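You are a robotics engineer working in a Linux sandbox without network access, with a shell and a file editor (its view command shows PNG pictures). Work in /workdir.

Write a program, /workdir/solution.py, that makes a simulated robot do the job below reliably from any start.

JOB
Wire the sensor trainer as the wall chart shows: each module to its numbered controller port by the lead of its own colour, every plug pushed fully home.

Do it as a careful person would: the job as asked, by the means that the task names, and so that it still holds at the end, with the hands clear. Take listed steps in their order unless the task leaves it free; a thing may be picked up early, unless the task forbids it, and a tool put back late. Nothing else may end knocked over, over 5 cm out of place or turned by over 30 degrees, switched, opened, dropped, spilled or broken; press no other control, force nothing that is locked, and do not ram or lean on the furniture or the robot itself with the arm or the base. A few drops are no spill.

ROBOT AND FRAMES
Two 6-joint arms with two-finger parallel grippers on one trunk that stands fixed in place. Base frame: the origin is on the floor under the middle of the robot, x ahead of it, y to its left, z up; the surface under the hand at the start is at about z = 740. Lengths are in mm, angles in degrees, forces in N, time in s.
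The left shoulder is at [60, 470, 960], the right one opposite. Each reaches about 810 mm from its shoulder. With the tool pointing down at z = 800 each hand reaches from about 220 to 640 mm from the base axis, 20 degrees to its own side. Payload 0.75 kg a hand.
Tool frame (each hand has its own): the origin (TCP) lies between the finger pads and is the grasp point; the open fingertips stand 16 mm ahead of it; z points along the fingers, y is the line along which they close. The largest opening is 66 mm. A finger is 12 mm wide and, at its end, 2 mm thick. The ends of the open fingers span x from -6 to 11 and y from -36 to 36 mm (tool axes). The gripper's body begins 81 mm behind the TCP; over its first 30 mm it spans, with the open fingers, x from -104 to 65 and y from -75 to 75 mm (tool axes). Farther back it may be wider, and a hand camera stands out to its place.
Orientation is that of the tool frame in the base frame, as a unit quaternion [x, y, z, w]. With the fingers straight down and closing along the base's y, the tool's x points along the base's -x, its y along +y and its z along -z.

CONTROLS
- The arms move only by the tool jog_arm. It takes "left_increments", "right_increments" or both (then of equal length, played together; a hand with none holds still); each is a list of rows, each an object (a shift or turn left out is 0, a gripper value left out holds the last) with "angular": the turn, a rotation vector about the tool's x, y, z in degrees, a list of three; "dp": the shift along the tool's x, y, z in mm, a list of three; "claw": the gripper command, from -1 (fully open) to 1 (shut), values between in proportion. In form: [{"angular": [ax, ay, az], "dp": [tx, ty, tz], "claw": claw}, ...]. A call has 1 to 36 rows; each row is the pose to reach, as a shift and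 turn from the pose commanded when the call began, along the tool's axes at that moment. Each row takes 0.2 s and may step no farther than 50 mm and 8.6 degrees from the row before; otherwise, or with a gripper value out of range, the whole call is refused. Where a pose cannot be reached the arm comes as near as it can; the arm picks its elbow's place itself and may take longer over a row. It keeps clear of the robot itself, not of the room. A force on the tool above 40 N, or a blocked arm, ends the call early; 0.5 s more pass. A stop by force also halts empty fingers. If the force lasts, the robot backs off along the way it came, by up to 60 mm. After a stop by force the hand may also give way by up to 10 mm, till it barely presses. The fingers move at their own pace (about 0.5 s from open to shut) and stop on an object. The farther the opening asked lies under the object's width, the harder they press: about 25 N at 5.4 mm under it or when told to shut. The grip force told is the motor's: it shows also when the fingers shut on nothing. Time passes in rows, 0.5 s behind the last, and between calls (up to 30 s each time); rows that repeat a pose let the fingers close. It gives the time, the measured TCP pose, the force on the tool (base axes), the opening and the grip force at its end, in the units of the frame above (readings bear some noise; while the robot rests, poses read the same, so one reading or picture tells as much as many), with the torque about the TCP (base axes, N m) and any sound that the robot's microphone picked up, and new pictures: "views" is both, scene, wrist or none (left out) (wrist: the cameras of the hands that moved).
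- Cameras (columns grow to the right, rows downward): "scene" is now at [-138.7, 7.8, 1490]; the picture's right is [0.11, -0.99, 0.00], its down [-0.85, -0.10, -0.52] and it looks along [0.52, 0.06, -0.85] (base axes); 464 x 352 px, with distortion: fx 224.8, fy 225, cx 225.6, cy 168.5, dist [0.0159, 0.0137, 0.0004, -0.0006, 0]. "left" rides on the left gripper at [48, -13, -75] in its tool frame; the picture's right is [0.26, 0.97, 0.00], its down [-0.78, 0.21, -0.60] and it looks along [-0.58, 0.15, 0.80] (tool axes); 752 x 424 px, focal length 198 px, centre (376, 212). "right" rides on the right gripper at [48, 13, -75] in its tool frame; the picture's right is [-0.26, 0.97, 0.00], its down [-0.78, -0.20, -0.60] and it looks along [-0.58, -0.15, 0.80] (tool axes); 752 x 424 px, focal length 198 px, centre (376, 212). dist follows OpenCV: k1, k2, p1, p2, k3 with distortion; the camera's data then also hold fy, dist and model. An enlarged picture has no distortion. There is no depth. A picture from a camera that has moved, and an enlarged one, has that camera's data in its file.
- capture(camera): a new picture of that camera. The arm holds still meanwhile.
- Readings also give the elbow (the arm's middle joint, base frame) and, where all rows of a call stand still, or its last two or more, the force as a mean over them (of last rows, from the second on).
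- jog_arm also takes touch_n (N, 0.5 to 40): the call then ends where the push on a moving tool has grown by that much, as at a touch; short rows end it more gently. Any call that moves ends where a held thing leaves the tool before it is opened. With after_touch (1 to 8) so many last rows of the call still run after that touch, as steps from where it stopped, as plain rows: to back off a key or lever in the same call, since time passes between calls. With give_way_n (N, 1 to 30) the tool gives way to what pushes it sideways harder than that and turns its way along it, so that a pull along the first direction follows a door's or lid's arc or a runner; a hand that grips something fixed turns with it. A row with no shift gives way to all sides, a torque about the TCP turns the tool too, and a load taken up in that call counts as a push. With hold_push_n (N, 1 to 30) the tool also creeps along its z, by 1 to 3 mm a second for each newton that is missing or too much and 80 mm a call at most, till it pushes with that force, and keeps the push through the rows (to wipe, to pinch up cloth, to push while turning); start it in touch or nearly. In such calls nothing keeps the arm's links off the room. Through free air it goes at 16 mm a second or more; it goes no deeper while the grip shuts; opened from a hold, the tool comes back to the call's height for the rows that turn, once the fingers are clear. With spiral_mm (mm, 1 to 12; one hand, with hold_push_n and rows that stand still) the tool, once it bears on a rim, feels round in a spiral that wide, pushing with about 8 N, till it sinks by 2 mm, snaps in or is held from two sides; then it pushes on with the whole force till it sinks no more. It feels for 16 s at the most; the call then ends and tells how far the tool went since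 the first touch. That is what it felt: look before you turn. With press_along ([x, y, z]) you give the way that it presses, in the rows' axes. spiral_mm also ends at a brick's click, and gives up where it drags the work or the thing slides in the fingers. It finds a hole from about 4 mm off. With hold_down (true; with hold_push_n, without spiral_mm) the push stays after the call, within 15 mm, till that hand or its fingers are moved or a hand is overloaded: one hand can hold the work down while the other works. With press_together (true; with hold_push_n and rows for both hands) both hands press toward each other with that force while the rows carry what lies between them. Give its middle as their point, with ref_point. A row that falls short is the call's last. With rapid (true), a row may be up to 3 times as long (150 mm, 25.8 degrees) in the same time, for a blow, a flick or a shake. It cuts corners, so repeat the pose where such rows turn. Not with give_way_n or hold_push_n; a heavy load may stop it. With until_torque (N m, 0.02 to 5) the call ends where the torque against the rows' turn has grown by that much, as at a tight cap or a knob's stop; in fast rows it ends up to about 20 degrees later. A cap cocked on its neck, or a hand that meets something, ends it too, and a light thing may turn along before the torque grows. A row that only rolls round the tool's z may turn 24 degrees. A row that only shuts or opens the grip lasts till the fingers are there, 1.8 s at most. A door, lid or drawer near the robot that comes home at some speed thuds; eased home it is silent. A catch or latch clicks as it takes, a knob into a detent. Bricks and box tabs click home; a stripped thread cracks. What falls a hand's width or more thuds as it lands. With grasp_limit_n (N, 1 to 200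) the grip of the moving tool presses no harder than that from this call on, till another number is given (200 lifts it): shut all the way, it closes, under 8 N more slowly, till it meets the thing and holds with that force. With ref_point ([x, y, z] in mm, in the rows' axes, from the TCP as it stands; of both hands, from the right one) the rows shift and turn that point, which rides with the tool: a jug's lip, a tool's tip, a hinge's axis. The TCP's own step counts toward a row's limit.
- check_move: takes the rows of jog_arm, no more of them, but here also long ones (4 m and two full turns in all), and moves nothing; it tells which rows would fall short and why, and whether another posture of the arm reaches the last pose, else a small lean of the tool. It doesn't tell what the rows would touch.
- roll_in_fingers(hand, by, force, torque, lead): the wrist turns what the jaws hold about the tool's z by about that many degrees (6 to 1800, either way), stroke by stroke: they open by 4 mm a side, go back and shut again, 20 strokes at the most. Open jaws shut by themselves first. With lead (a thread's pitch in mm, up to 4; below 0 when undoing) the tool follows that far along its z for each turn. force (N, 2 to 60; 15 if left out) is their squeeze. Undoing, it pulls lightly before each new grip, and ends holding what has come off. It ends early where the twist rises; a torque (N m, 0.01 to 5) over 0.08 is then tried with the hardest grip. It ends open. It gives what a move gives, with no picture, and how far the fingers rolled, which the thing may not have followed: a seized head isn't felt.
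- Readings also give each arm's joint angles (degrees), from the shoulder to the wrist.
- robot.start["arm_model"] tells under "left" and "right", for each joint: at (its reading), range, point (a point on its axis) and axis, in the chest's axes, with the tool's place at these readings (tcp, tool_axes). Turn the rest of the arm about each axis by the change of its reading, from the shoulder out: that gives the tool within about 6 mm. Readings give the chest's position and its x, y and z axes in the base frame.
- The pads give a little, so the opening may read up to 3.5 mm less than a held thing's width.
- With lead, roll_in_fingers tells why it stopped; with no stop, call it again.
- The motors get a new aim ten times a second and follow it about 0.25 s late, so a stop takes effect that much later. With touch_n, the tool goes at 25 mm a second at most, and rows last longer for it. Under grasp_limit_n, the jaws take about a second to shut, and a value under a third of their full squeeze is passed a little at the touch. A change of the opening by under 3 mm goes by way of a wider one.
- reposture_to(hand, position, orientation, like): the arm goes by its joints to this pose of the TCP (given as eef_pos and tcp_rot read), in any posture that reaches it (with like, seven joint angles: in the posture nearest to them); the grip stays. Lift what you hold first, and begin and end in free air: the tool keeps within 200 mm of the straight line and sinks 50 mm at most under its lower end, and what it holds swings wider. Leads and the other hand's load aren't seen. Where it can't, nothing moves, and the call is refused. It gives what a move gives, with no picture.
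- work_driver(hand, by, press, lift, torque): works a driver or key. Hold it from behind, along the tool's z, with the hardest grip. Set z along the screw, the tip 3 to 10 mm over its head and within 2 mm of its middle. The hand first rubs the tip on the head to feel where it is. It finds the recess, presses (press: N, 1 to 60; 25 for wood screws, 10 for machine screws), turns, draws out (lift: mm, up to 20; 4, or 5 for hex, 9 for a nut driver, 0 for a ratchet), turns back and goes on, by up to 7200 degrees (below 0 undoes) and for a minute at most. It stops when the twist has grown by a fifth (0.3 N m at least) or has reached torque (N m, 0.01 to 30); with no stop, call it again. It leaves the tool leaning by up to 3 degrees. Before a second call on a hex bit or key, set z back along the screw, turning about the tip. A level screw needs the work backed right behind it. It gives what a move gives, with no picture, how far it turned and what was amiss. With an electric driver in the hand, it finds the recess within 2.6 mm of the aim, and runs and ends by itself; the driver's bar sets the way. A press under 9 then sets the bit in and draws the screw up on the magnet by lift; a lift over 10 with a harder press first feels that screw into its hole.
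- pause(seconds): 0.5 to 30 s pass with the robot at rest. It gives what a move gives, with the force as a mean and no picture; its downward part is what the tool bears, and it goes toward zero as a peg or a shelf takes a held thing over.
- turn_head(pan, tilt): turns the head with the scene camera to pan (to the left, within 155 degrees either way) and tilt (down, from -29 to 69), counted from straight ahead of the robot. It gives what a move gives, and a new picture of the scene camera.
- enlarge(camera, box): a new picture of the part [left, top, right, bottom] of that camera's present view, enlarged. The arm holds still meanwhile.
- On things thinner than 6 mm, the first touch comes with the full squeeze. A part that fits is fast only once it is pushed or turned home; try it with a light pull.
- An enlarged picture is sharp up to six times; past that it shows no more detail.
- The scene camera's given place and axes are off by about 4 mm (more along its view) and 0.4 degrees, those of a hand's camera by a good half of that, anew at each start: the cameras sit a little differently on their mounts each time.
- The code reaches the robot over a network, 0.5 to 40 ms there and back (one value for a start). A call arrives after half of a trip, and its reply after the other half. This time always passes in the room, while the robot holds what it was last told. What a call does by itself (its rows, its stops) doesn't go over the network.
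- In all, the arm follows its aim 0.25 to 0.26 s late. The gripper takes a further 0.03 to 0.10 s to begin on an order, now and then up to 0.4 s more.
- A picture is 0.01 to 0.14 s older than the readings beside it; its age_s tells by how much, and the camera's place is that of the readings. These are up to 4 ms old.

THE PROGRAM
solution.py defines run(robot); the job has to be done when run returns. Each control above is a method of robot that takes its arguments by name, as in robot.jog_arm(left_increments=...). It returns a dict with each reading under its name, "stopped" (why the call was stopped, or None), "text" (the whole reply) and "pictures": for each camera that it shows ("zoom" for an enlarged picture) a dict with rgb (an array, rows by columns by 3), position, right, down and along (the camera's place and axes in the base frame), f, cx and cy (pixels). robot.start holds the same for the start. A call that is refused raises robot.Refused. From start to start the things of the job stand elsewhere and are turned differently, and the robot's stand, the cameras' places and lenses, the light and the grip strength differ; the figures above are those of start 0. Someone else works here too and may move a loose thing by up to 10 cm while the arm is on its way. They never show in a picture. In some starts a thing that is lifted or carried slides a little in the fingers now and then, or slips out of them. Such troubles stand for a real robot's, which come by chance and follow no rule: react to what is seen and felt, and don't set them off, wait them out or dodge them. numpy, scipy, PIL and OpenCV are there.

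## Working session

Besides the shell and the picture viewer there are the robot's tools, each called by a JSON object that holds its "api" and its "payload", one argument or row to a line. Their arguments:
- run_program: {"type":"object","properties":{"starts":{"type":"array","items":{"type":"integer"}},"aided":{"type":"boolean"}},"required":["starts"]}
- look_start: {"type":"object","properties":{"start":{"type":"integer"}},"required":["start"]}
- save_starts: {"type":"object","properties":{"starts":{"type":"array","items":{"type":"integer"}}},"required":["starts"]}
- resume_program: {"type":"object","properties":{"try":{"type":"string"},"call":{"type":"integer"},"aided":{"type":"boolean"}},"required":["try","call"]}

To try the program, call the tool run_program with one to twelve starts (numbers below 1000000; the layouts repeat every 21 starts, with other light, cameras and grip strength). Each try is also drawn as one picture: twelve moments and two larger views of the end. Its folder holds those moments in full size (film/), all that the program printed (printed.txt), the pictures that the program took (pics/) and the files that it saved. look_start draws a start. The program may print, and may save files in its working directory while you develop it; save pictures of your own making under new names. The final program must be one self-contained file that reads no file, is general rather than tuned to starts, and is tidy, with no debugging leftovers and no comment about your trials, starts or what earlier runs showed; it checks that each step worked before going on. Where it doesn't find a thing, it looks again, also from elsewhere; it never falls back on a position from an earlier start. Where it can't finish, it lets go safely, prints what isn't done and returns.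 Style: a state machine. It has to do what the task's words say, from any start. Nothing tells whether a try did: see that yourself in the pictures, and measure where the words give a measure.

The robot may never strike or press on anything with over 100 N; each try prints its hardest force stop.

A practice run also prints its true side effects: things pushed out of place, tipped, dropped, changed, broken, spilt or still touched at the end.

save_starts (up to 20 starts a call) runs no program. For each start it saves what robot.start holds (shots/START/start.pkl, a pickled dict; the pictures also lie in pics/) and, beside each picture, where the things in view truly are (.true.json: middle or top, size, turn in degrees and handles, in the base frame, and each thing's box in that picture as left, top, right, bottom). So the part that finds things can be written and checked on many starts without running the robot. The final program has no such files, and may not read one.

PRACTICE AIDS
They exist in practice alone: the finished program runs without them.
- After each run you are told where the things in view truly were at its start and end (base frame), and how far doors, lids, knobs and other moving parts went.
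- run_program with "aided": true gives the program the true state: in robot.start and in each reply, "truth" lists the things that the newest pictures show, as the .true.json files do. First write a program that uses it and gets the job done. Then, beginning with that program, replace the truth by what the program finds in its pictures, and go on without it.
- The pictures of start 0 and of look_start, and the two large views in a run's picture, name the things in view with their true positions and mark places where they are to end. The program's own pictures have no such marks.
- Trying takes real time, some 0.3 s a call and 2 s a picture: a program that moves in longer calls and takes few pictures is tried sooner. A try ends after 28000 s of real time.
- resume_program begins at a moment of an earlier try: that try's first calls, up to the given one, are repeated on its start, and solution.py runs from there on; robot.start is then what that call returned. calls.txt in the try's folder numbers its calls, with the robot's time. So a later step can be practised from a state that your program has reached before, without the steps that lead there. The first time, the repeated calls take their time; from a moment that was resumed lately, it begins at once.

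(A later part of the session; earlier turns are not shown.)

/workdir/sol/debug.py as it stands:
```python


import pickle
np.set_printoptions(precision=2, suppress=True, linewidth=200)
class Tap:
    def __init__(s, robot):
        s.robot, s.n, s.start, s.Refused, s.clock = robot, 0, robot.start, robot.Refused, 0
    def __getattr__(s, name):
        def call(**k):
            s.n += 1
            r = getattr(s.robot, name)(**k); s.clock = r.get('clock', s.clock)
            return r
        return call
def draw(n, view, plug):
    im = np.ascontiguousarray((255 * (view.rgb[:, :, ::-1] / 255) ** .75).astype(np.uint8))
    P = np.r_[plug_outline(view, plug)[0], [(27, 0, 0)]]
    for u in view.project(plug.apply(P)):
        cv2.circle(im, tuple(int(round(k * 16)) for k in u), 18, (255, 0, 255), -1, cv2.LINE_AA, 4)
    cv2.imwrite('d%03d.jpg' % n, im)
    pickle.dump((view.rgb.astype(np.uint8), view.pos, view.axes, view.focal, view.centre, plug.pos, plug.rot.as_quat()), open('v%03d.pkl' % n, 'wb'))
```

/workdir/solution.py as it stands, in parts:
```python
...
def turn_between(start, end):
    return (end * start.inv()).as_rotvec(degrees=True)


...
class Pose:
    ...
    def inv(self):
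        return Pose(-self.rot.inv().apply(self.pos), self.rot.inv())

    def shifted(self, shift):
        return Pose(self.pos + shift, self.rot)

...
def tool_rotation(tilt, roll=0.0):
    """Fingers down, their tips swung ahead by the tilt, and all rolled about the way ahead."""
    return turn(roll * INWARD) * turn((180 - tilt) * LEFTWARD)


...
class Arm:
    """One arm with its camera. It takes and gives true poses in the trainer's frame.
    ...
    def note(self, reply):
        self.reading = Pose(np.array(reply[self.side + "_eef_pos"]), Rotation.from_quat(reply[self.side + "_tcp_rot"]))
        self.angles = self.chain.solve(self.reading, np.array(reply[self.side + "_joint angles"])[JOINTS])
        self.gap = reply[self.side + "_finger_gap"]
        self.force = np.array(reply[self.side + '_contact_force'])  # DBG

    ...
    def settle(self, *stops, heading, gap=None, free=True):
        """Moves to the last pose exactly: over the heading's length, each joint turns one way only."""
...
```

```bash
cd /workdir && for r in 008 009 010 011; do echo "== $r"; sed -n '/^def run/,$p' runs/${r}_start0/solution.py | head -50;  head -60 runs/${r}_start0/printed.txt | cut -c1-180; done
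```

```text
== 008
def run(robot):
    b=B(robot); s=robot.start
    rng=np.random.default_rng(0)
    b.step('right',[0,-300,0])
    h='left'; ch=Chain(s['arm_model'][h],np.array(s['chest position']))
    def prime(pos,rot,back,nrow,hold):
        p,r=b.pose(h); q=ch.ik(p,r,joints(b.r,h)); qt=ch.ik(pos,rot,q)
        rows=[]
        for f in [1]+list(np.linspace(1,0,nrow+1))+[0]*hold:
            pp,rr,_=ch.fk(qt+f*np.array(back))
            rows.append({'dp':list(r.inv().apply(pp-p)),'angular':list((r.inv()*rr).as_rotvec(degrees=True))})
        b.call('jog_arm',left_increments=rows)
        p,r=b.pose(h)
        return np.r_[p-pos,(r*rot.inv()).as_rotvec(degrees=True)]
    for pos in ([500,70,830],[450,330,830]):
        pos=np.array(pos,float); rot=ori(25)
        b.go(h,pos,rot); b.go(h,pos,rot)
        for back,nrow,hold in (([0,-2.6,1.6,0,0,0],2,0),([0,-2.6,1.6,0,0,0],4,1),([0,-3.5,3,0,0,0],4,1),([0,0,0,0,0,0],1,0)):
            prime(pos,rot,back,nrow,hold)
            E=np.array([prime(pos+rng.normal(size=3)*1.5,rot,back,nrow,hold) for i in range(12)])
            print(back,nrow,hold,E.mean(0),E.std(0))
    P=[]
    for i in range(12):
        b.call('pause',seconds=.5); P.append(b.pose(h)[0])
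    print(np.array(P).T)
    P=[]
    for i in range(12):
        b.step(h); P.append(b.pose(h)[0])
    print(np.array(P).T)
[0, -2.6, 1.6, 0, 0, 0] 2 0 [-0.05 -0.09 -0.01 -0.02 -0.   -0.  ] [0.84 1.47 1.05 0.15 0.1  0.25]
[0, -2.6, 1.6, 0, 0, 0] 4 1 [ 0.1   0.06  0.05 -0.   -0.    0.01] [0.73 1.17 1.02 0.2  0.1  0.18]
[0, -3.5, 3, 0, 0, 0] 4 1 [-0.13 -0.06 -0.01  0.02 -0.01 -0.03] [1.04 1.3  0.51 0.12 0.1  0.19]
[0, 0, 0, 0, 0, 0] 1 0 [-0.05  0.36 -0.88  0.04  0.04  0.08] [2.05 1.42 1.96 0.22 0.23 0.27]
[0, -2.6, 1.6, 0, 0, 0] 2 0 [-0.03 -0.04 -0.09  0.01  0.01 -0.03] [0.77 0.9  0.71 0.1  0.1  0.31]
[0, -2.6, 1.6, 0, 0, 0] 4 1 [ 0.01 -0.01  0.   -0.01  0.01 -0.  ] [0.75 1.16 0.83 0.17 0.11 0.22]
[0, -3.5, 3, 0, 0, 0] 4 1 [-0.03 -0.02  0.11  0.02 -0.   -0.01] [0.65 1.2  0.72 0.18 0.08 0.25]
[0, 0, 0, 0, 0, 0] 1 0 [ 0.44 -0.19  0.19 -0.05 -0.05 -0.  ] [1.77 1.42 1.33 0.14 0.29 0.29]
[[449.8 449.7 449.5 449.2 449.1 449.  448.9 448.7 448.8 448.8 448.7 448.6]
 [329.3 329.3 329.4 329.4 329.5 329.5 329.5 329.6 329.6 329.6 329.6 329.7]
 [827.3 827.1 827.  826.9 826.8 826.7 826.6 826.5 826.3 826.2 826.1 826. ]]
[[448.5 448.5 448.4 448.4 448.3 448.3 448.3 448.2 448.2 448.2 448.1 448.1]
 [329.7 329.7 329.7 329.7 329.8 329.8 329.8 329.8 329.8 329.8 329.8 329.8]
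 [825.9 825.9 825.8 825.8 825.9 825.9 825.8 825.8 825.8 825.7 825.7 825.6]]
== 009
def run(robot):
    b=C(robot); b.corr['left']=np.array([-1.99,2.31,0.04,-6.5,-1.87,1.08])
    print([k for k in robot.start if k not in('text',)])
    q=ori(30); off=np.array([29,2.4,-14.3]); S=np.array([0,169,26.])
    b.tgo('right',[-120,-60,110],ori(45,62),2)
    b.tgo('left',S-off+[-25,0,10],q,2); b.loc('left')
    b.tgo('left',S-off+[-6,0,0],q,3); b.loc('left')
    b.tlook('left',S+[-15,0,0],40); b.tlook('right',S+[-15,0,0],36)
    d=list(b.true('left')[1].inv().apply([1,0,0]))
    r=b.call('jog_arm',left_increments=[{}]*10,hold_push_n=12,press_along=d,spiral_mm=4); print(r['text']); print(b.true('left')[0]+off)
    b.tlook('left',S+[-15,0,0],40); b.tlook('right',S+[-15,0,0],36)
    r=b.call('jog_arm',left_increments=[{}]*15,hold_push_n=20,press_along=d); print(r['text']); print(b.true('left')[0]+off)
    b.tlook('left',S+[-15,0,0],40); b.tlook('right',S+[-15,0,0],36)
['stopped', 'clock', 'left_eef_pos', 'left_tcp_rot', 'left_contact_force', 'left_ft_torque', 'left_finger_gap', 'left_finger_force', 'left_joint angles', 'left_elbow', 'right_eef_p
1 right at [-122.47  -62.24   93.6 ] err [ -2.47  -2.24 -16.4 ] [-1.38  2.46  0.05] F [0.6, 0.5, -3.7] 66.0 0.1 None
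2 right at [-115.7   -58.46  113.5 ] err [4.3  1.54 3.5 ] [-0.04 -0.83 -0.38] F [5.3, 4.7, -3.9] 66.0 0.1 None
3 left at [-54.23 165.44  50.98] err [-0.23 -1.16  0.68] [-0.61  0.14  0.07] F [5.6, -6.3, -5.0] 10.8 24.7 None
4 left at [-54.23 165.74  50.98] err [-0.23 -0.86  0.68] [-0.3  -0.01 -0.21] F [5.5, -5.2, -3.8] 10.8 25.0 None
corr [-2.09  2.12  0.26 -5.23 -2.2   1.11] [0 2 6 7 8 9]
6 left at [-36.84 166.24  50.61] err [-1.84 -0.36 10.31] [-0.01 -0.78 -0.12] F [-5.5, 5.2, 1.3] 10.8 24.7 None
7 left at [-35.93 166.73  40.41] err [-0.93  0.13  0.11] [-0.03 -0.06 -0.02] F [-5.5, 4.1, 2.0] 10.8 25.0 None
8 left at [-34.36 165.    39.91] err [ 0.64 -1.6  -0.39] [-0.23  0.05 -0.19] F [-5.4, 5.1, 1.9] 10.8 25.0 None
corr [-2.06  1.92  0.31 -5.64 -2.17  0.47] [0 2 6 7 8 9]
clock: 40.5
left_eef_pos: [536.2, 157.6, 795.5]
left_tcp_rot: [0.02, 0.971, 0.02, 0.239]
left_contact_force: [-3.4, 2.2, 2.7]
left_mean force: [-14.78, 1.42, -0.95]
left_ft_torque: [-0.09, -0.19, -0.01]
left_finger_gap: 10.6
left_finger_force: 24.7
left_joint angles: [39.7, 43.2, 0.0, 80.4, -30.3, 39.6, 58.1]
left_elbow: [251.1, 311.0, 1137.9]
right_eef_pos: [428.2, -61.9, 876.7]
right_tcp_rot: [-0.527, 0.761, 0.172, 0.338]
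right_contact_force: [1.0, 0.8, 0.6]
right_mean force: [3.45, 2.84, -2.41]
right_ft_torque: [-0.04, -0.08, -0.04]
right_finger_gap: 66.0
right_finger_force: 0.1
right_joint angles: [43.4, 25.0, 0.0, 103.7, 57.2, 15.1, -77.4]
right_elbow: [191.0, -346.1, 1207.0]
left joints allow a turn about the tool's z of: [230.0, -110.0]
the left tool went since the first touch: [17.1, 5.6, 6.9]
chest position: [-0.1, -0.2, 959.9]
chest axes: [[1.0, 0.0, 0.0001], [0.0, 1.0, 0.0], [-0.0001, 0.0, 1.0]]
head pan, tilt: [6.5, 58.7]
stopped in row 10 (left hand): it sank and bears again, or is held from two sides; the commanded pose is now the measured one
[ 16.4  171.27  29.67]
clock: 42.5
left_eef_pos: [543.4, 156.9, 792.3]
left_tcp_rot: [0.011, 0.974, 0.03, 0.223]
left_contact_force: [-3.3, 2.6, 2.6]
left_mean force: [-19.37, 12.12, 6.83]
left_ft_torque: [-0.01, -0.1, 0.02]
left_finger_gap: 10.6
left_finger_force: 25.3
left_joint angles: [39.2, 45.4, 0.0, 75.9, -27.4, 43.4, 55.5]
left_elbow: [258.2, 308.1, 1128.1]
right_eef_pos: [428.1, -62.3, 876.4]
right_tcp_rot: [-0.527, 0.761, 0.171, 0.337]
right_contact_force: [-0.6, -0.4, -0.3]
right_mean force: [0.8, 0.83, 0.12]
right_ft_torque: [0.02, -0.01, -0.09]
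right_finger_gap: 66.0
right_finger_force: 0.0
right_joint angles: [43.4, 25.0, 0.0, 103.7, 56.9, 15.1, -77.1]
right_elbow: [191.0, -346.1, 1207.0]
left joints allow a turn about the tool's z of: [230.0, -120.0]
chest position: [-0.2, -0.2, 959.9]
chest axes: [[1.0, -0.0001, 0.0002], [0.0001, 1.0, 0.0], [-0.0002, 0.0, 1.0]]
head pan, tilt: [6.5, 58.7]
heard: snap
== 010
def run(robot):
    b=B(robot); h='left'; print([k for k in robot.start])
    ch=Chain(AM[h],np.array(CHEST))
    cp,cr=b.pose(h); q0=ch.ik(cp,cr,joints(b.r,h)); out=[]
    def cmd(q):
        nonlocal cp,cr
        p,rr,_=ch.fk(q)
        row={'dp':list(cr.inv().apply(p-cp)),'angular':list((cr.inv()*rr).as_rotvec(degrees=True))}
        r=b.call('jog_arm',left_increments=[row]); cp,cr=p,rr
        st=r['stopped']
        r=b.call('pause',seconds=.5)
        m=ch.ik(*b.pose(h),q); J=ch.fk(m)[2]
        tau=np.degrees(J[:3].T@r['left_mean force'])/1000+J[3:].T@r['left_ft_torque']
        print(q-q0,q-m,tau,r['left_mean force'],st,r.get('heard'))
        out.append((q,m,tau))
    cmd(q0)
    for j,a in enumerate([1.2,1.5,1.0,3,3,4]):
        for f in (.5,1,0,-.5,-1,0):
            q=q0.copy(); q[j]+=a*f; cmd(q)
    pickle.dump(out,open('id.pkl','wb'))
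['stopped', 'text', 'clock', 'left_eef_pos', 'left_tcp_rot', 'left_contact_force', 'left_mean force', 'left_ft_torque', 'left_finger_gap', 'left_finger_force', 'left_joint angles',
[0. 0. 0. 0. 0. 0.] [-0.    0.01  0.   -0.01 -0.01  0.01] [ 0.28 -0.78  0.37  0.03  0.49 -0.04] [-3.05, 1.42, 2.39] None None
[0.6 0.  0.  0.  0.  0. ] [ 0.61  0.02 -0.02 -0.    0.    0.01] [-1.06  0.17  1.76  0.02  1.2   0.04] [-4.81, 5.3, 1.55] None None
[1.2 0.  0.  0.  0.  0. ] [ 1.21  0.02 -0.02 -0.    0.    0.01] [-1.57  0.32  1.43 -0.12  1.03  0.06] [-2.81, 4.98, 0.85] None None
[0. 0. 0. 0. 0. 0.] [ 0.04 -0.01  0.1  -0.22 -0.13  0.22] [ 0.36 -0.91 -0.75 -0.03 -0.16  0.06] [0.47, -1.32, 1.43] None None
[-0.6  0.   0.   0.   0.   0. ] [-0.53  0.03  0.01 -0.3   0.01  0.27] [ 0.4   0.31  1.29  0.21  0.68 -0.03] [-4.44, 2.18, 0.7] None None
[-1.2  0.   0.   0.   0.   0. ] [-1.11 -0.01  0.13 -0.46 -0.14  0.32] [ 1.2  -0.58  0.84  0.32  0.62 -0.02] [-5.34, 1.0, 2.4] None None
[0. 0. 0. 0. 0. 0.] [ 0.04  0.05 -0.09 -0.06  0.12 -0.07] [ 0.47 -2.02 -1.08  0.01  0.01  0.1 ] [-0.55, -1.04, 3.85] None None
[0.   0.75 0.   0.   0.   0.  ] [ 0.05  0.8  -0.08 -0.08  0.11 -0.05] [-0.21 -2.71  0.28 -0.08  1.03  0.04] [-6.15, 4.34, 6.77] None None
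[0.  1.5 0.  0.  0.  0. ] [ 0.09  1.47  0.06 -0.28 -0.    0.16] [ 0.04 -5.41  0.26 -0.07  1.79  0.08] [-11.64, 7.35, 13.18] None None
[0. 0. 0. 0. 0. 0.] [ 0.1  -0.06  0.14 -0.46 -0.07  0.43] [-0.19 -1.36  0.96  0.04  1.05  0.04] [-5.94, 4.22, 4.31] None None
[ 0.   -0.75  0.    0.    0.    0.  ] [ 0.1  -0.78  0.11 -0.46 -0.07  0.42] [ 0.24  1.51  0.42  0.23 -0.09  0.04] [1.39, -1.61, -2.89] None None
[ 0.  -1.5  0.   0.   0.   0. ] [ 0.09 -1.51  0.08 -0.45 -0.08  0.41] [ 0.69  3.66  0.26  0.4  -0.9   0.03] [5.71, -5.31, -8.19] None None
[0. 0. 0. 0. 0. 0.] [ 0.04 -0.03  0.1  -0.2  -0.14  0.09] [-0.1   0.38  0.18 -0.04  0.09 -0.03] [0.36, -0.06, -0.56] None None
[0.  0.  0.5 0.  0.  0. ] [ 0.01  0.06  0.31  0.18  0.2  -0.05] [ 0.35 -1.71 -1.67 -0.09 -0.59  0.06] [2.19, -2.3, 2.23] None None
[0. 0. 1. 0. 0. 0.] [-0.    0.19  0.48  0.47  0.6  -0.38] [ 0.45 -3.88 -4.2  -0.47 -1.64  0.07] [6.59, -5.39, 4.4] None None
[0. 0. 0. 0. 0. 0.] [ 0.09  0.14 -0.29 -0.15  0.38  0.21] [-0.07  0.11  0.19  0.03  0.09  0.  ] [-0.4, 0.43, -0.05] None None
[ 0.   0.  -0.5  0.   0.   0. ] [ 0.06  0.1  -0.7  -0.08  0.23  0.16] [-0.46  2.75  3.14  0.45  1.25  0.02] [-5.19, 4.42, -2.96] None None
[ 0.  0. -1.  0.  0.  0.] [ 0.07 -0.14 -0.61 -0.54 -0.45  0.33] [-0.44  2.33  3.82  0.59  2.01  0.09] [-8.25, 6.05, -0.87] None None
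[0. 0. 0. 0. 0. 0.] [ 0.03 -0.07  0.19 -0.18 -0.24 -0.14] [ 0.11 -0.47  0.29  0.12  0.45  0.09] [-1.98, 0.75, 1.66] None None
[0.  0.  0.  1.5 0.  0. ] [0.33 0.03 0.11 0.11 0.11 0.18] [-0.11 -2.11 -1.49 -0.34 -0.29 -0.02] [1.26, -0.68, 3.36] None None
[0. 0. 0. 3. 0. 0.] [ 0.53  0.08  0.11  0.77  0.21 -0.02] [-0.61 -2.67 -1.93 -0.53 -0.4  -0.06] [2.32, -0.2, 4.18] None None
[0. 0. 0. 0. 0. 0.] [ 0.09 -0.02  0.08 -0.42 -0.11  0.16] [-0.29  1.77  1.31  0.29  0.36  0.06] [-0.8, 1.07, -2.68] None None
[ 0.   0.   0.  -1.5  0.   0. ] [-0.24 -0.11  0.01 -0.51 -0.23 -0.14] [0.48 0.94 0.86 0.42 0.38 0.14] [-1.63, -0.37, -1.0] None None
[ 0.  0.  0. -3.  0.  0.] [-0.48 -0.18 -0.07 -0.94 -0.3  -0.52] [0.65 1.27 1.63 0.66 0.72 0.21] [-4.03, 0.78, -0.95] None None
[0. 0. 0. 0. 0. 0.] [ 0.02  0.   -0.07  0.01  0.09  0.11] [ 0.02 -1.47 -0.07 -0.1   0.43 -0.01] [-2.62, 1.62, 3.48] None None
[0.  0.  0.  0.  1.5 0. ] [-0.09  0.01 -0.01  0.28  1.21 -0.09] [-0.06  1.52 -0.34 -0.01 -0.85 -0.04] [4.1, -2.24, -4.27] None None
[0. 0. 0. 0. 3. 0.] [-0.42 -0.03  0.23  0.32  1.54  0.53] [ 0.75 -0.15 -2.55 -0.26 -1.97 -0.1 ] [7.61, -6.1, -2.97] None None
[0. 0. 0. 0. 0. 0.] [-0.23  0.18 -0.49  0.24 -0.04 -0.31] [ 0.78 -2.74 -1.16 -0.12  0.14  0.  ] [-1.92, -0.62, 5.47] None None
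[ 0.   0.   0.   0.  -1.5  0. ] [-0.04  0.24 -0.85  0.26 -0.53 -0.75] [ 0.54 -3.23 -0.05  0.1   1.09  0.1 ] [-6.47, 2.62, 8.06] None None
[ 0.  0.  0.  0. -3.  0.] [ 0.17  0.25 -1.02  0.04 -1.17 -0.84] [ 0.01 -2.16  2.81  0.35  2.79  0.09] [-13.61, 8.27, 9.03] None None
[0. 0. 0. 0. 0. 0.] [ 0.14  0.25 -0.66 -0.14  0.93 -0.14] [-0.69  2.59  1.97  0.28  0.53  0.04] [-1.2, 2.28, -4.01] None None
[0. 0. 0. 0. 0. 2.] [ 0.06  0.19 -0.46 -0.09  0.61  0.54] [-0.31  2.15  1.71  0.18  0.43 -0.06] [-1.48, 1.86, -3.27] None None
[0. 0. 0. 0. 0. 4.] [ 0.01  0.17 -0.44  0.04  0.61  0.76] [-0.29  2.04  1.44  0.01  0.32 -0.17] [-0.57, 1.37, -3.24] None None
[0. 0. 0. 0. 0. 0.] [ 0.07  0.14 -0.35 -0.09  0.4   0.01] [-0.13  0.35  0.5   0.07  0.21  0.05] [-1.1, 0.95, -0.34] None None
[ 0.  0.  0.  0.  0. -2.] [ 0.09  0.14 -0.31 -0.15  0.28 -0.14] [-0.43  1.07  1.33  0.13  0.54  0.01] [-2.23, 2.43, -1.11] None None
[ 0.  0.  0.  0.  0. -4.] [ 0.12  0.15 -0.33 -0.25  0.28 -0.39] [-0.26 -0.07  0.29  0.05  0.3   0.11] [-1.04, 0.92, 0.53] None None
[0. 0. 0. 0. 0. 0.] [ 0.06  0.12 -0.25 -0.25  0.2   0.39] [-0.57  1.34  2.28  0.17  1.1  -0.02] [-4.84, 4.47, -0.66] None None
== 011
def run(robot):
    b=B(robot); s=robot.start
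    L,Rr=[Arm(b,h,s['arm_model'][h],s['chest position']) for h in('left','right')]
    for a in (L,Rr):
        p,r=b.pose(a.h); b.call('reposture_to',hand=a.h,position=list(p),orientation=list(r.as_quat())); a.aim=(p,r)
    L.fix=np.array([-1.7,2,.4,-6,-2,1.]); Rr.fix=np.array([3.5,3.3,-4.5,2,-11,-7.])
    Rr.move([(np.array([-120,-60,110.]),ori(45,62))])
    P=T([474,71,758]); q=ori(22); G=np.array([2,0,14.])
    down=np.array([.3,0,-1])
    L.move([(P+[-2,0,13]-55*down,q)],heading=10*down,claw=.3); L.loc()
    x=fitp(L.zoom(P,40),'blue',np.r_[P,0,0,0],np.array([5,5,1,5,2,30.])); print(x[:3]); P=x[0][:3]
    tcp=P+[-5,0,11]
    L.move([(tcp,q)],heading=40*down,learn=False)
    x=fitp(L.zoom(P,40),'blue',np.r_[P,0,0,0],np.array([5,5,3,5,2,30.])); print(x[:3],x[0][:3]-L.true()[0])
    L.send([L.cmd]*3,claw=1); b.show('left')
    L.move([(L.true()[0]+[0,0,25],q)])
    p,r=L.true(); x=fitp(L.zoom(p+[3,0,-12],40),'blue',np.r_[p+[5,0,-12],0,0,0],np.array([5,3,5,5,10,30.])); print(x[:3])
    tip=r.inv().apply(place(x[0],[27,0,0])-p); ax=r.inv().apply(plug_rot(x[0]).apply([1,0,0])); print('tip',tip,'ax',ax)
    S=np.array([0,169,26.]); X=np.array([1.,0,0])
    q=R.align_vectors([X],[q.apply(ax)])[0]*q
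    L.move([(S-14*X-q.apply(tip),q)],heading=12*X); L.loc()
    for i in range(6):
        L.move([(S-4*X-q.apply(tip),q)],heading=10*X)
    L.loc()
    L.move([(S-3*X-q.apply(tip),q)],heading=10*X)
    L.zoom(S-10*X,40)
    for d in (0,2,4,6,8):
        L.move([(S+d*X-q.apply(tip),q)],step=2)
    Rr.zoom(S-10*X,36)
    q0=L.q(); c0=L.cmd
    for F in (2,4,6,8,10,12,14,16,18,20,22):
        qq=L.q()
        rep=L.send([qq+L.lag(qq,L.side)+L.offset(qq,F*X,tip)]*3)
        p,r=L.true(); print(F,p+r.apply(tip)-S,(r*q.inv()).as_rotvec(degrees=True),rep['left_contact_force'],rep.get('heard'))
        if F%4==0: Rr.zoom(S-10*X,36)
        if rep.get('heard'): break
    Rr.zoom(S-10*X,36); L.zoom(S-10*X,40)
3 right err [-0.37 -2.18  0.6 ] [-0.37 -0.2   0.33] dq [ 0.14  0.32 -0.28  0.83 -0.15 -0.22] F [-4.4, -3.7, 2.4] 66.0
4 left err [-0.47  0.02  1.1 ] [ 0.06  0.08 -0.09] dq [-0.02  0.13  0.02 -0.13 -0.19  0.21] F [-5.5, 6.8, 2.0] 23.0
fix [-2.15  2.64  0.14 -4.39 -3.6   4.  ] [ 0  1  3  6 10 11]
(array([-69.88,  84.46,   5.13,  -0.24,   0.16,   7.28]), np.float64(0.9390243902439024), np.float64(0.0392798171490136))
7 left err [ 0.09 -3.58  6.87] [-0.29 -0.34 -0.31] dq [-0.23  0.52  0.38 -0.12 -0.41  0.36] F [-8.4, 8.2, 10.8] 23.5
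(array([-68.51,  84.38,   6.35,  -0.27,   1.01,  13.29]), np.float64(0.9420289855072463), np.float64(0.053129602872491945)) [  6.29   3.5  -16.66]
9  left [475.4  70.  770.9] [154.81   1.71   0.74] F [-6.1, 6.0, 8.8] gap 10.8 24.8 J [50.9, 49.8, 0.0, 71.6, -28.5, 47.2, 68.7] None 
10 left err [ 0.19 -0.4  -0.4 ] [-0.02  0.03  0.19] dq [-0.01 -0.16  0.24 -0.04 -0.13 -0.15] F [0.0, -0.9, -5.4] 10.8
(array([-70.1 ,  81.67,  33.78,   0.27,   4.58,   5.32]), np.float64(0.859375), np.float64(0.07915895447581016))
tip [-22.08   1.24  26.03] ax [-0.89  0.    0.45]
12 left err [ 0.02 -1.    0.19] [-0.38 -0.15  0.17] dq [-0.04  0.03 -0.08  0.14  0.31 -0.49] F [-5.5, 4.0, 2.1] 10.8
fix [-2.13  1.55  0.37 -5.56 -2.63  0.98] [2 6 7 8 9]
14 left err [-0.86 -0.4   0.17] [ 0.11 -0.18 -0.08] dq [-0.17  0.08 -0.2   0.44  0.05 -0.41] F [-6.3, 5.0, 1.0] 10.8
15 left err [-0.45 -0.3  -0.63] [-0.06  0.07  0.11] dq [-0.05 -0.07  0.01 -0.05 -0.   -0.14] F [-6.6, 5.5, 1.5] 10.8
16 left err [ 0.85 -0.03  0.77] [0.03 0.32 0.24] dq [ 0.1  -0.12  0.54 -0.71 -0.56  0.59] F [-6.9, 6.8, 1.5] 10.8
17 left err [-0.84  0.6  -0.03] [-0.23  0.07 -0.16] dq [ 0.09  0.25 -0.47 -0.14  0.45  0.16] F [-6.4, 5.0, 1.4] 10.8
18 left err [ 0.65 -0.12  0.17] [-0.01 -0.16 -0.11] dq [ 0.02 -0.02  0.02  0.19  0.12 -0.04] F [-5.9, 4.9, 2.0] 10.8
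19 left err [-0.16 -0.71 -0.53] [0.08 0.18 0.02] dq [-0.06 -0.18  0.3  -0.28 -0.28  0.23] F [-6.2, 4.6, 2.0] 10.8
fix [-2.15  1.97  0.36 -5.11 -2.85  1.45] [0 2 6 7 8]
21 left err [ 0.1  -0.55  0.83] [-0.05 -0.1  -0.01] dq [-0.05  0.06  0.04  0.05 -0.02 -0.07] F [-5.8, 5.6, 2.4] 10.8
23 left err [-0.37  0.91  0.63] [ 0.06 -0.1   0.02] dq [ 0.01  0.21 -0.3   0.26  0.07 -0.22] F [-6.3, 5.2, 1.7] 10.8
24 left err [-1.2  -0.41  0.23] [-0.   -0.1  -0.23] dq [-0.12  0.18 -0.34  0.23  0.22 -0.14] F [-6.6, 4.5, 1.1] 10.8
25 left err [-1.7  -0.43 -0.07] [-0.03 -0.1  -0.12] dq [-0.17  0.19 -0.44  0.32  0.24 -0.39] F [-8.5, 6.8, 3.7] 10.8
26 left err [-2.9  -0.55 -0.07] [0.04 0.13 0.12] dq [-0.27  0.22 -0.41  0.08 -0.1  -0.46] F [-10.1, 7.1, 3.9] 10.8
27 left err [-2.8  -0.78 -0.07] [0.13 0.13 0.26] dq [-0.33  0.13 -0.23  0.13 -0.32 -0.6 ] F [-11.0, 7.3, 5.4] 10.8
2 [ 5.34 -0.55  0.01] [0.49 0.24 0.22] [-9.3, 5.5, 1.3] None
4 [ 6.25 -0.69  0.22] [ 0.59  0.23 -0.23] [-11.8, 4.4, 0.7] None
6 [ 6.48 -0.84  0.18] [ 0.61  0.12 -0.34] [-14.5, 8.0, 2.2] None
8 [ 7.08 -0.83 -0.11] [ 0.86  0.11 -0.4 ] [-16.5, 5.2, 2.0] None
10 [ 7.64 -0.98  0.02] [ 1.18 -0.12 -0.8 ] [-17.8, 2.9, 1.8] None
12 [ 8.41 -1.04  0.67] [ 1.5  -0.38 -1.19] [-19.6, 3.2, 0.2] None
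14 [11.76 -1.17  2.42] [ 2.   -1.01 -1.89] [-16.6, 2.3, -3.2] snap
```

```bash
cd /workdir && cat > dev/e10.py <<'EOF'

def run(robot):
    robot=Tap(robot)
    arm=Arm(robot,'left')
    arm.trainer=Pose(np.array([520,0,752.]),Rotation.identity())
    d=np.array([.84,0,-.54])
    def series(name,n,rows,**k):
        p0=Pose(np.array([-90,100,130.]),tool_rotation(22))
        arm.settle(p0,heading=15*d)
        c0=arm.command; r0=arm.reading; E=[]; s=0
        for i in range(n):
            R=[]
            for x in rows:
                st=arm.command.inv()*c0.shifted((s+x)*d); R.append({'dp':st.pos.tolist(),'angular':st.rot.as_rotvec(degrees=True).tolist()})
            s+=rows[-1]
            rep=robot.jog_arm(left_increments=R,**k); arm.command=c0.shifted(s*d); arm.note(rep)
            e=arm.reading.pos-r0.pos-s*d
            E.append([e@d,e[1],e@np.array([.54,0,.84]),*turn_between(r0.rot,arm.reading.rot)])
        E=np.array(E); print(name,robot.clock); print(E.T); print('  sd of diffs',np.diff(E,axis=0).std(0))
    series('1x1',20,[1])
    series('4x.5',14,[.5,1,1.5,2])
    series('2+3rep',14,[2,2,2,2])
    series('touch',14,[1,2],touch_n=30)
    series('1x5',12,[5])
    series('1x.4',20,[.4])
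EOF
cat sol/[1-9]*.py sol/debug.py dev/e10.py > solution.py
```

```text
(no output)
```

{"api": "run_program", "payload": {
  "starts": [0]
}}

```text
start 0: the program ran to its end; ended at 99 s after 100 calls; force stops 0; side effects: none; picture: runs/014_start0/film.png
truly, at the start (base frame, mm): red patch lead middle [352.0, 161.0, 754.0]; red plug middle [473.0, 189.0, 758.0], turned -89.0 degrees; red plug middle [474.0, 137.0, 758.0], turned -89.0 degrees; yellow patch lead middle [350.0, 279.0, 754.0]; yellow plug middle [471.0, 307.0, 758.0], turned -89.0 degrees; yellow plug middle [472.0, 255.0, 758.0], turned -89.0 degrees; blue patch lead middle [355.0, 43.0, 754.0]; blue plug middle [475.0, 71.0, 758.0], turned -89.0 degrees; blue plug middle [476.0, 19.0, 758.0], turned -89.0 degrees; green patch lead middle [356.0, -75.0, 754.0]; green plug middle [477.0, -47.0, 758.0], turned -89.0 degrees; green plug middle [478.0, -99.0, 758.0], turned -89.0 degrees; white patch lead middle [360.0, -311.0, 754.0]; white plug middle [481.0, -283.0, 758.0], turned -89.0 degrees; white plug middle [482.0, -335.0, 758.0], turned -89.0 degrees; orange patch lead middle [358.0, -193.0, 754.0]
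truly, at the end (base frame, mm): red patch lead middle [352.0, 161.0, 754.0]; red plug middle [473.0, 189.0, 758.0], turned -89.0 degrees; red plug middle [474.0, 137.0, 758.0], turned -89.0 degrees; yellow patch lead middle [350.0, 279.0, 754.0]; yellow plug middle [471.0, 307.0, 758.0], turned -89.0 degrees; yellow plug middle [472.0, 255.0, 758.0], turned -89.0 degrees; blue patch lead middle [355.0, 43.0, 754.0]; blue plug middle [475.0, 71.0, 758.0], turned -89.0 degrees; blue plug middle [476.0, 19.0, 758.0], turned -89.0 degrees; green patch lead middle [356.0, -75.0, 754.0]; green plug middle [477.0, -47.0, 758.0], turned -89.0 degrees; green plug middle [478.0, -99.0, 758.0], turned -89.0 degrees; white patch lead middle [360.0, -311.0, 754.0]; white plug middle [481.0, -283.0, 758.0], turned -89.0 degrees; white plug middle [482.0, -335.0, 758.0], turned -89.0 degrees; orange patch lead middle [358.0, -193.0, 754.0]
  0.13  0.13  0.13  0.13  0.13  0.13  0.13  0.13]
 [-0.   -0.   -0.   -0.   -0.   -0.   -0.   -0.   -0.02 -0.   -0.   -0.02 -0.   -0.02]]
  sd of diffs [0.48 0.49 0.5  0.07 0.   0.01]
   52 settle left [-91.1  99.7 131.7] err [-1.1 -0.3  1.7] [-0.23 -0.15 -0.04] F [-4.8  5.8  0.1] gap 66.0 [-0.11  0.36 -0.31  0.04  0.18 -0.16]
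touch 72.4
[[-0.76 -0.39 -0.48 -0.5   0.21 -0.16 -0.17 -0.77 -0.71 -0.35 -0.75 -0.96 -1.11 -0.77]
 [-0.2   0.4   0.7   0.5   0.9   0.3   0.9   0.   -0.7   0.6  -0.1  -1.4   0.1   0.3 ]
 [-0.99 -0.42 -0.26  0.18 -0.7   0.11 -0.4  -1.28 -0.79 -0.94 -0.27  0.28  0.17 -1.06]
 [ 0.    0.    0.11  0.    0.    0.    0.    0.    0.    0.    0.   -0.11 -0.02  0.  ]
 [ 0.13  0.13  0.13  0.13  0.13  0.13  0.25  0.25  0.13  0.25  0.13  0.13  0.13  0.25]
 [-0.   -0.    0.02 -0.   -0.   -0.   -0.   -0.   -0.   -0.   -0.   -0.02  0.11 -0.  ]]
  sd of diffs [0.35 0.82 0.65 0.06 0.07 0.05]
   67 settle left [-90.3 100.3 131.3] err [-0.3  0.3  1.3] [ 0.13  0.1  -0.09] F [-4.3  6.1  0.1] gap 66.0 [ 0.    0.11  0.11 -0.12 -0.33  0.27]
1x5 82.8
[[-1.04 -1.1  -0.53 -0.97 -0.47 -1.3  -0.99 -1.09 -1.21 -0.93 -0.71 -0.86]
 [ 0.4   0.1   0.4  -0.3  -0.5  -1.5  -0.1  -0.3  -1.5  -1.5  -2.1  -1.3 ]
 [ 0.52  0.6  -0.46 -0.15  0.17  0.35  0.43 -0.34 -0.89 -0.95 -0.93 -0.32]
 [ 0.    0.   -0.02 -0.02  0.    0.   -0.02 -0.02 -0.13  0.    0.   -0.11]
 [ 0.    0.    0.11  0.11  0.11  0.11  0.11  0.11  0.11  0.11  0.11  0.11]
 [ 0.    0.    0.11  0.11  0.    0.    0.11  0.11  0.09  0.    0.   -0.02]]
  sd of diffs [0.4  0.73 0.49 0.06 0.03 0.07]
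   80 settle left [-89.8  99.6 130.6] err [ 0.2 -0.4  0.6] [ 0.11 -0.01  0.02] F [-4.9  6.6 -0.6] gap 66.0 [-0.04 -0.08  0.26  0.04 -0.28  0.01]
1x.4 99.2
[[-0.15 -0.4  -0.77 -0.59 -0.64 -1.04 -0.43 -0.74 -1.06 -1.46 -1.72 -1.59 -1.18 -1.47 -1.84 -2.15 -2.52 -1.96 -1.92 -2.29]
 [-0.3   0.1   0.   -0.5  -0.7  -0.7  -0.3  -0.4  -0.4  -0.5  -0.6  -0.6  -0.8  -0.9  -1.   -1.1  -1.2  -0.4  -0.6  -0.6 ]
 [ 0.16  0.49  0.63  0.29 -0.08 -0.08  0.57  0.62  0.68  0.68  0.65  0.75  0.79  0.98  1.12  1.18  1.31  0.74  0.43  0.57]
 [-0.11 -0.11 -0.11 -0.11 -0.22 -0.22 -0.11 -0.22 -0.22 -0.22 -0.22 -0.2  -0.2  -0.22 -0.22 -0.22 -0.34 -0.22 -0.11 -0.22]
 [-0.13 -0.13 -0.13 -0.13 -0.13 -0.13 -0.13 -0.13 -0.13 -0.13 -0.13 -0.13 -0.13 -0.13 -0.13 -0.13 -0.13 -0.13 -0.13 -0.13]
 [-0.02 -0.02 -0.02 -0.02 -0.04 -0.04 -0.02 -0.04 -0.04 -0.04 -0.04 -0.16 -0.16 -0.04 -0.04 -0.04 -0.07 -0.04 -0.02 -0.04]]
  sd of diffs [0.33 0.27 0.26 0.07 0.   0.04]
```

```bash
cd /workdir && head -32 runs/014_start0/printed.txt
```

```text
   1 settle left [-88.5  97.6 138.8] err [ 1.5 -2.4  8.8] [-1.23 -0.37  0.34] F [-5.4  5.5  0.5] gap 66.0 [ 0.11  0.78  0.38 -0.51  0.02 -0.04]
1x1 17.4
[[-0.58 -0.21 -1.01 -0.54 -0.67 -0.63 -0.47 -0.83 -1.25 -0.75 -1.21 -1.15 -1.48 -1.1  -0.37 -1.23 -1.01 -1.07 -0.38 -0.66]
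 [-0.9  -0.7  -0.7  -1.7  -1.2  -1.   -1.9  -1.9  -1.4  -0.7  -1.4  -1.1  -1.5  -1.   -2.   -2.1  -2.1  -1.6  -1.1  -2.  ]
 [ 0.27  0.55  0.8   0.91  1.59  0.35  0.03 -0.04 -0.38 -0.13  0.34  0.9   0.97  0.67  1.31  1.28  0.87  0.52  0.66  0.29]
 [ 0.    0.02  0.   -0.09 -0.11  0.13  0.13  0.    0.02  0.13  0.02  0.02  0.02  0.   -0.09 -0.11  0.02  0.    0.11  0.13]
 [ 0.   -0.    0.   -0.11 -0.11 -0.   -0.    0.   -0.   -0.   -0.   -0.   -0.    0.   -0.11 -0.11 -0.    0.    0.   -0.  ]
 [ 0.   -0.11  0.   -0.13 -0.02 -0.09 -0.09  0.   -0.11 -0.09 -0.11 -0.11 -0.11  0.   -0.13 -0.02 -0.11  0.    0.02 -0.09]]
  sd of diffs [0.46 0.57 0.45 0.09 0.05 0.09]
   22 settle left [-89.1  96.5 136. ] err [ 0.9 -3.5  6. ] [-0.68 -0.26 -0.13] F [-4.3  6.2  0.7] gap 66.0 [-0.08  0.28  0.69 -0.35 -0.22  0.28]
4x.5 37.5
[[-0.33  0.15 -1.19 -0.42 -0.45 -0.84 -1.   -0.66 -0.3  -0.29 -1.46 -1.26 -0.54 -0.43]
 [ 0.2   0.7   0.3   0.9   0.9   0.3   0.5   0.3   0.1   0.    0.2   0.    0.7  -0.4 ]
 [ 0.   -0.9  -1.55 -0.49 -0.41 -0.32 -0.22 -1.09  0.07 -0.66 -1.2  -0.74 -0.53 -0.85]
 [ 0.02  0.04  0.04  0.04  0.16  0.04  0.02  0.02 -0.09  0.02  0.02  0.02  0.04 -0.07]
 [-0.   -0.   -0.   -0.   -0.11 -0.11 -0.11 -0.11 -0.11 -0.   -0.   -0.   -0.   -0.11]
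 [-0.11 -0.22 -0.22 -0.22 -0.2  -0.22 -0.11 -0.11 -0.13 -0.11 -0.11 -0.11 -0.22 -0.25]]
  sd of diffs [0.62 0.48 0.66 0.07 0.05 0.05]
   37 settle left [-90.4  98.6 133.1] err [-0.4 -1.4  3.1] [-0.25 -0.15  0.07] F [-4.9  6.1  0. ] gap 66.0 [-0.14  0.23  0.2  -0.04 -0.2  -0.13]
2+3rep 57.7
[[ 0.05  0.33  0.18 -1.   -0.75 -0.7  -0.33 -0.96 -0.51 -0.27 -1.14 -1.5  -1.56 -1.59]
 [ 0.6   0.2   0.6   0.1   0.6   0.3   0.2   0.1   0.1   0.7   1.    0.    0.3  -0.6 ]
 [-0.59 -0.07 -0.55 -0.14 -0.13 -0.71 -0.14 -0.8  -0.54 -1.24 -0.4  -0.18 -0.6  -0.52]
 [ 0.    0.    0.    0.    0.    0.    0.    0.   -0.11  0.    0.   -0.11  0.   -0.11]
 [ 0.13  0.13  0.13  0.13  0.13  0.13  0.13  0.13  0.13  0.13  0.13  0.13  0.13  0.13]
 [-0.   -0.   -0.   -0.   -0.   -0.   -0.   -0.   -0.02 -0.   -0.   -0.02 -0.   -0.02]]
  sd of diffs [0.48 0.49 0.5  0.07 0.   0.01]
   52 settle left [-91.1  99.7 131.7] err [-1.1 -0.3  1.7] [-0.23 -0.15 -0.04] F [-4.8  5.8  0.1] gap 66.0 [-0.11  0.36 -0.31  0.04  0.18 -0.16]
touch 72.4
[[-0.76 -0.39 -0.48 -0.5   0.21 -0.16 -0.17 -0.77 -0.71 -0.35 -0.75 -0.96 -1.11 -0.77]
 [-0.2   0.4   0.7   0.5   0.9   0.3   0.9   0.   -0.7   0.6  -0.1  -1.4   0.1   0.3 ]
 [-0.99 -0.42 -0.26  0.18 -0.7   0.11 -0.4  -1.28 -0.79 -0.94 -0.27  0.28  0.17 -1.06]
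```

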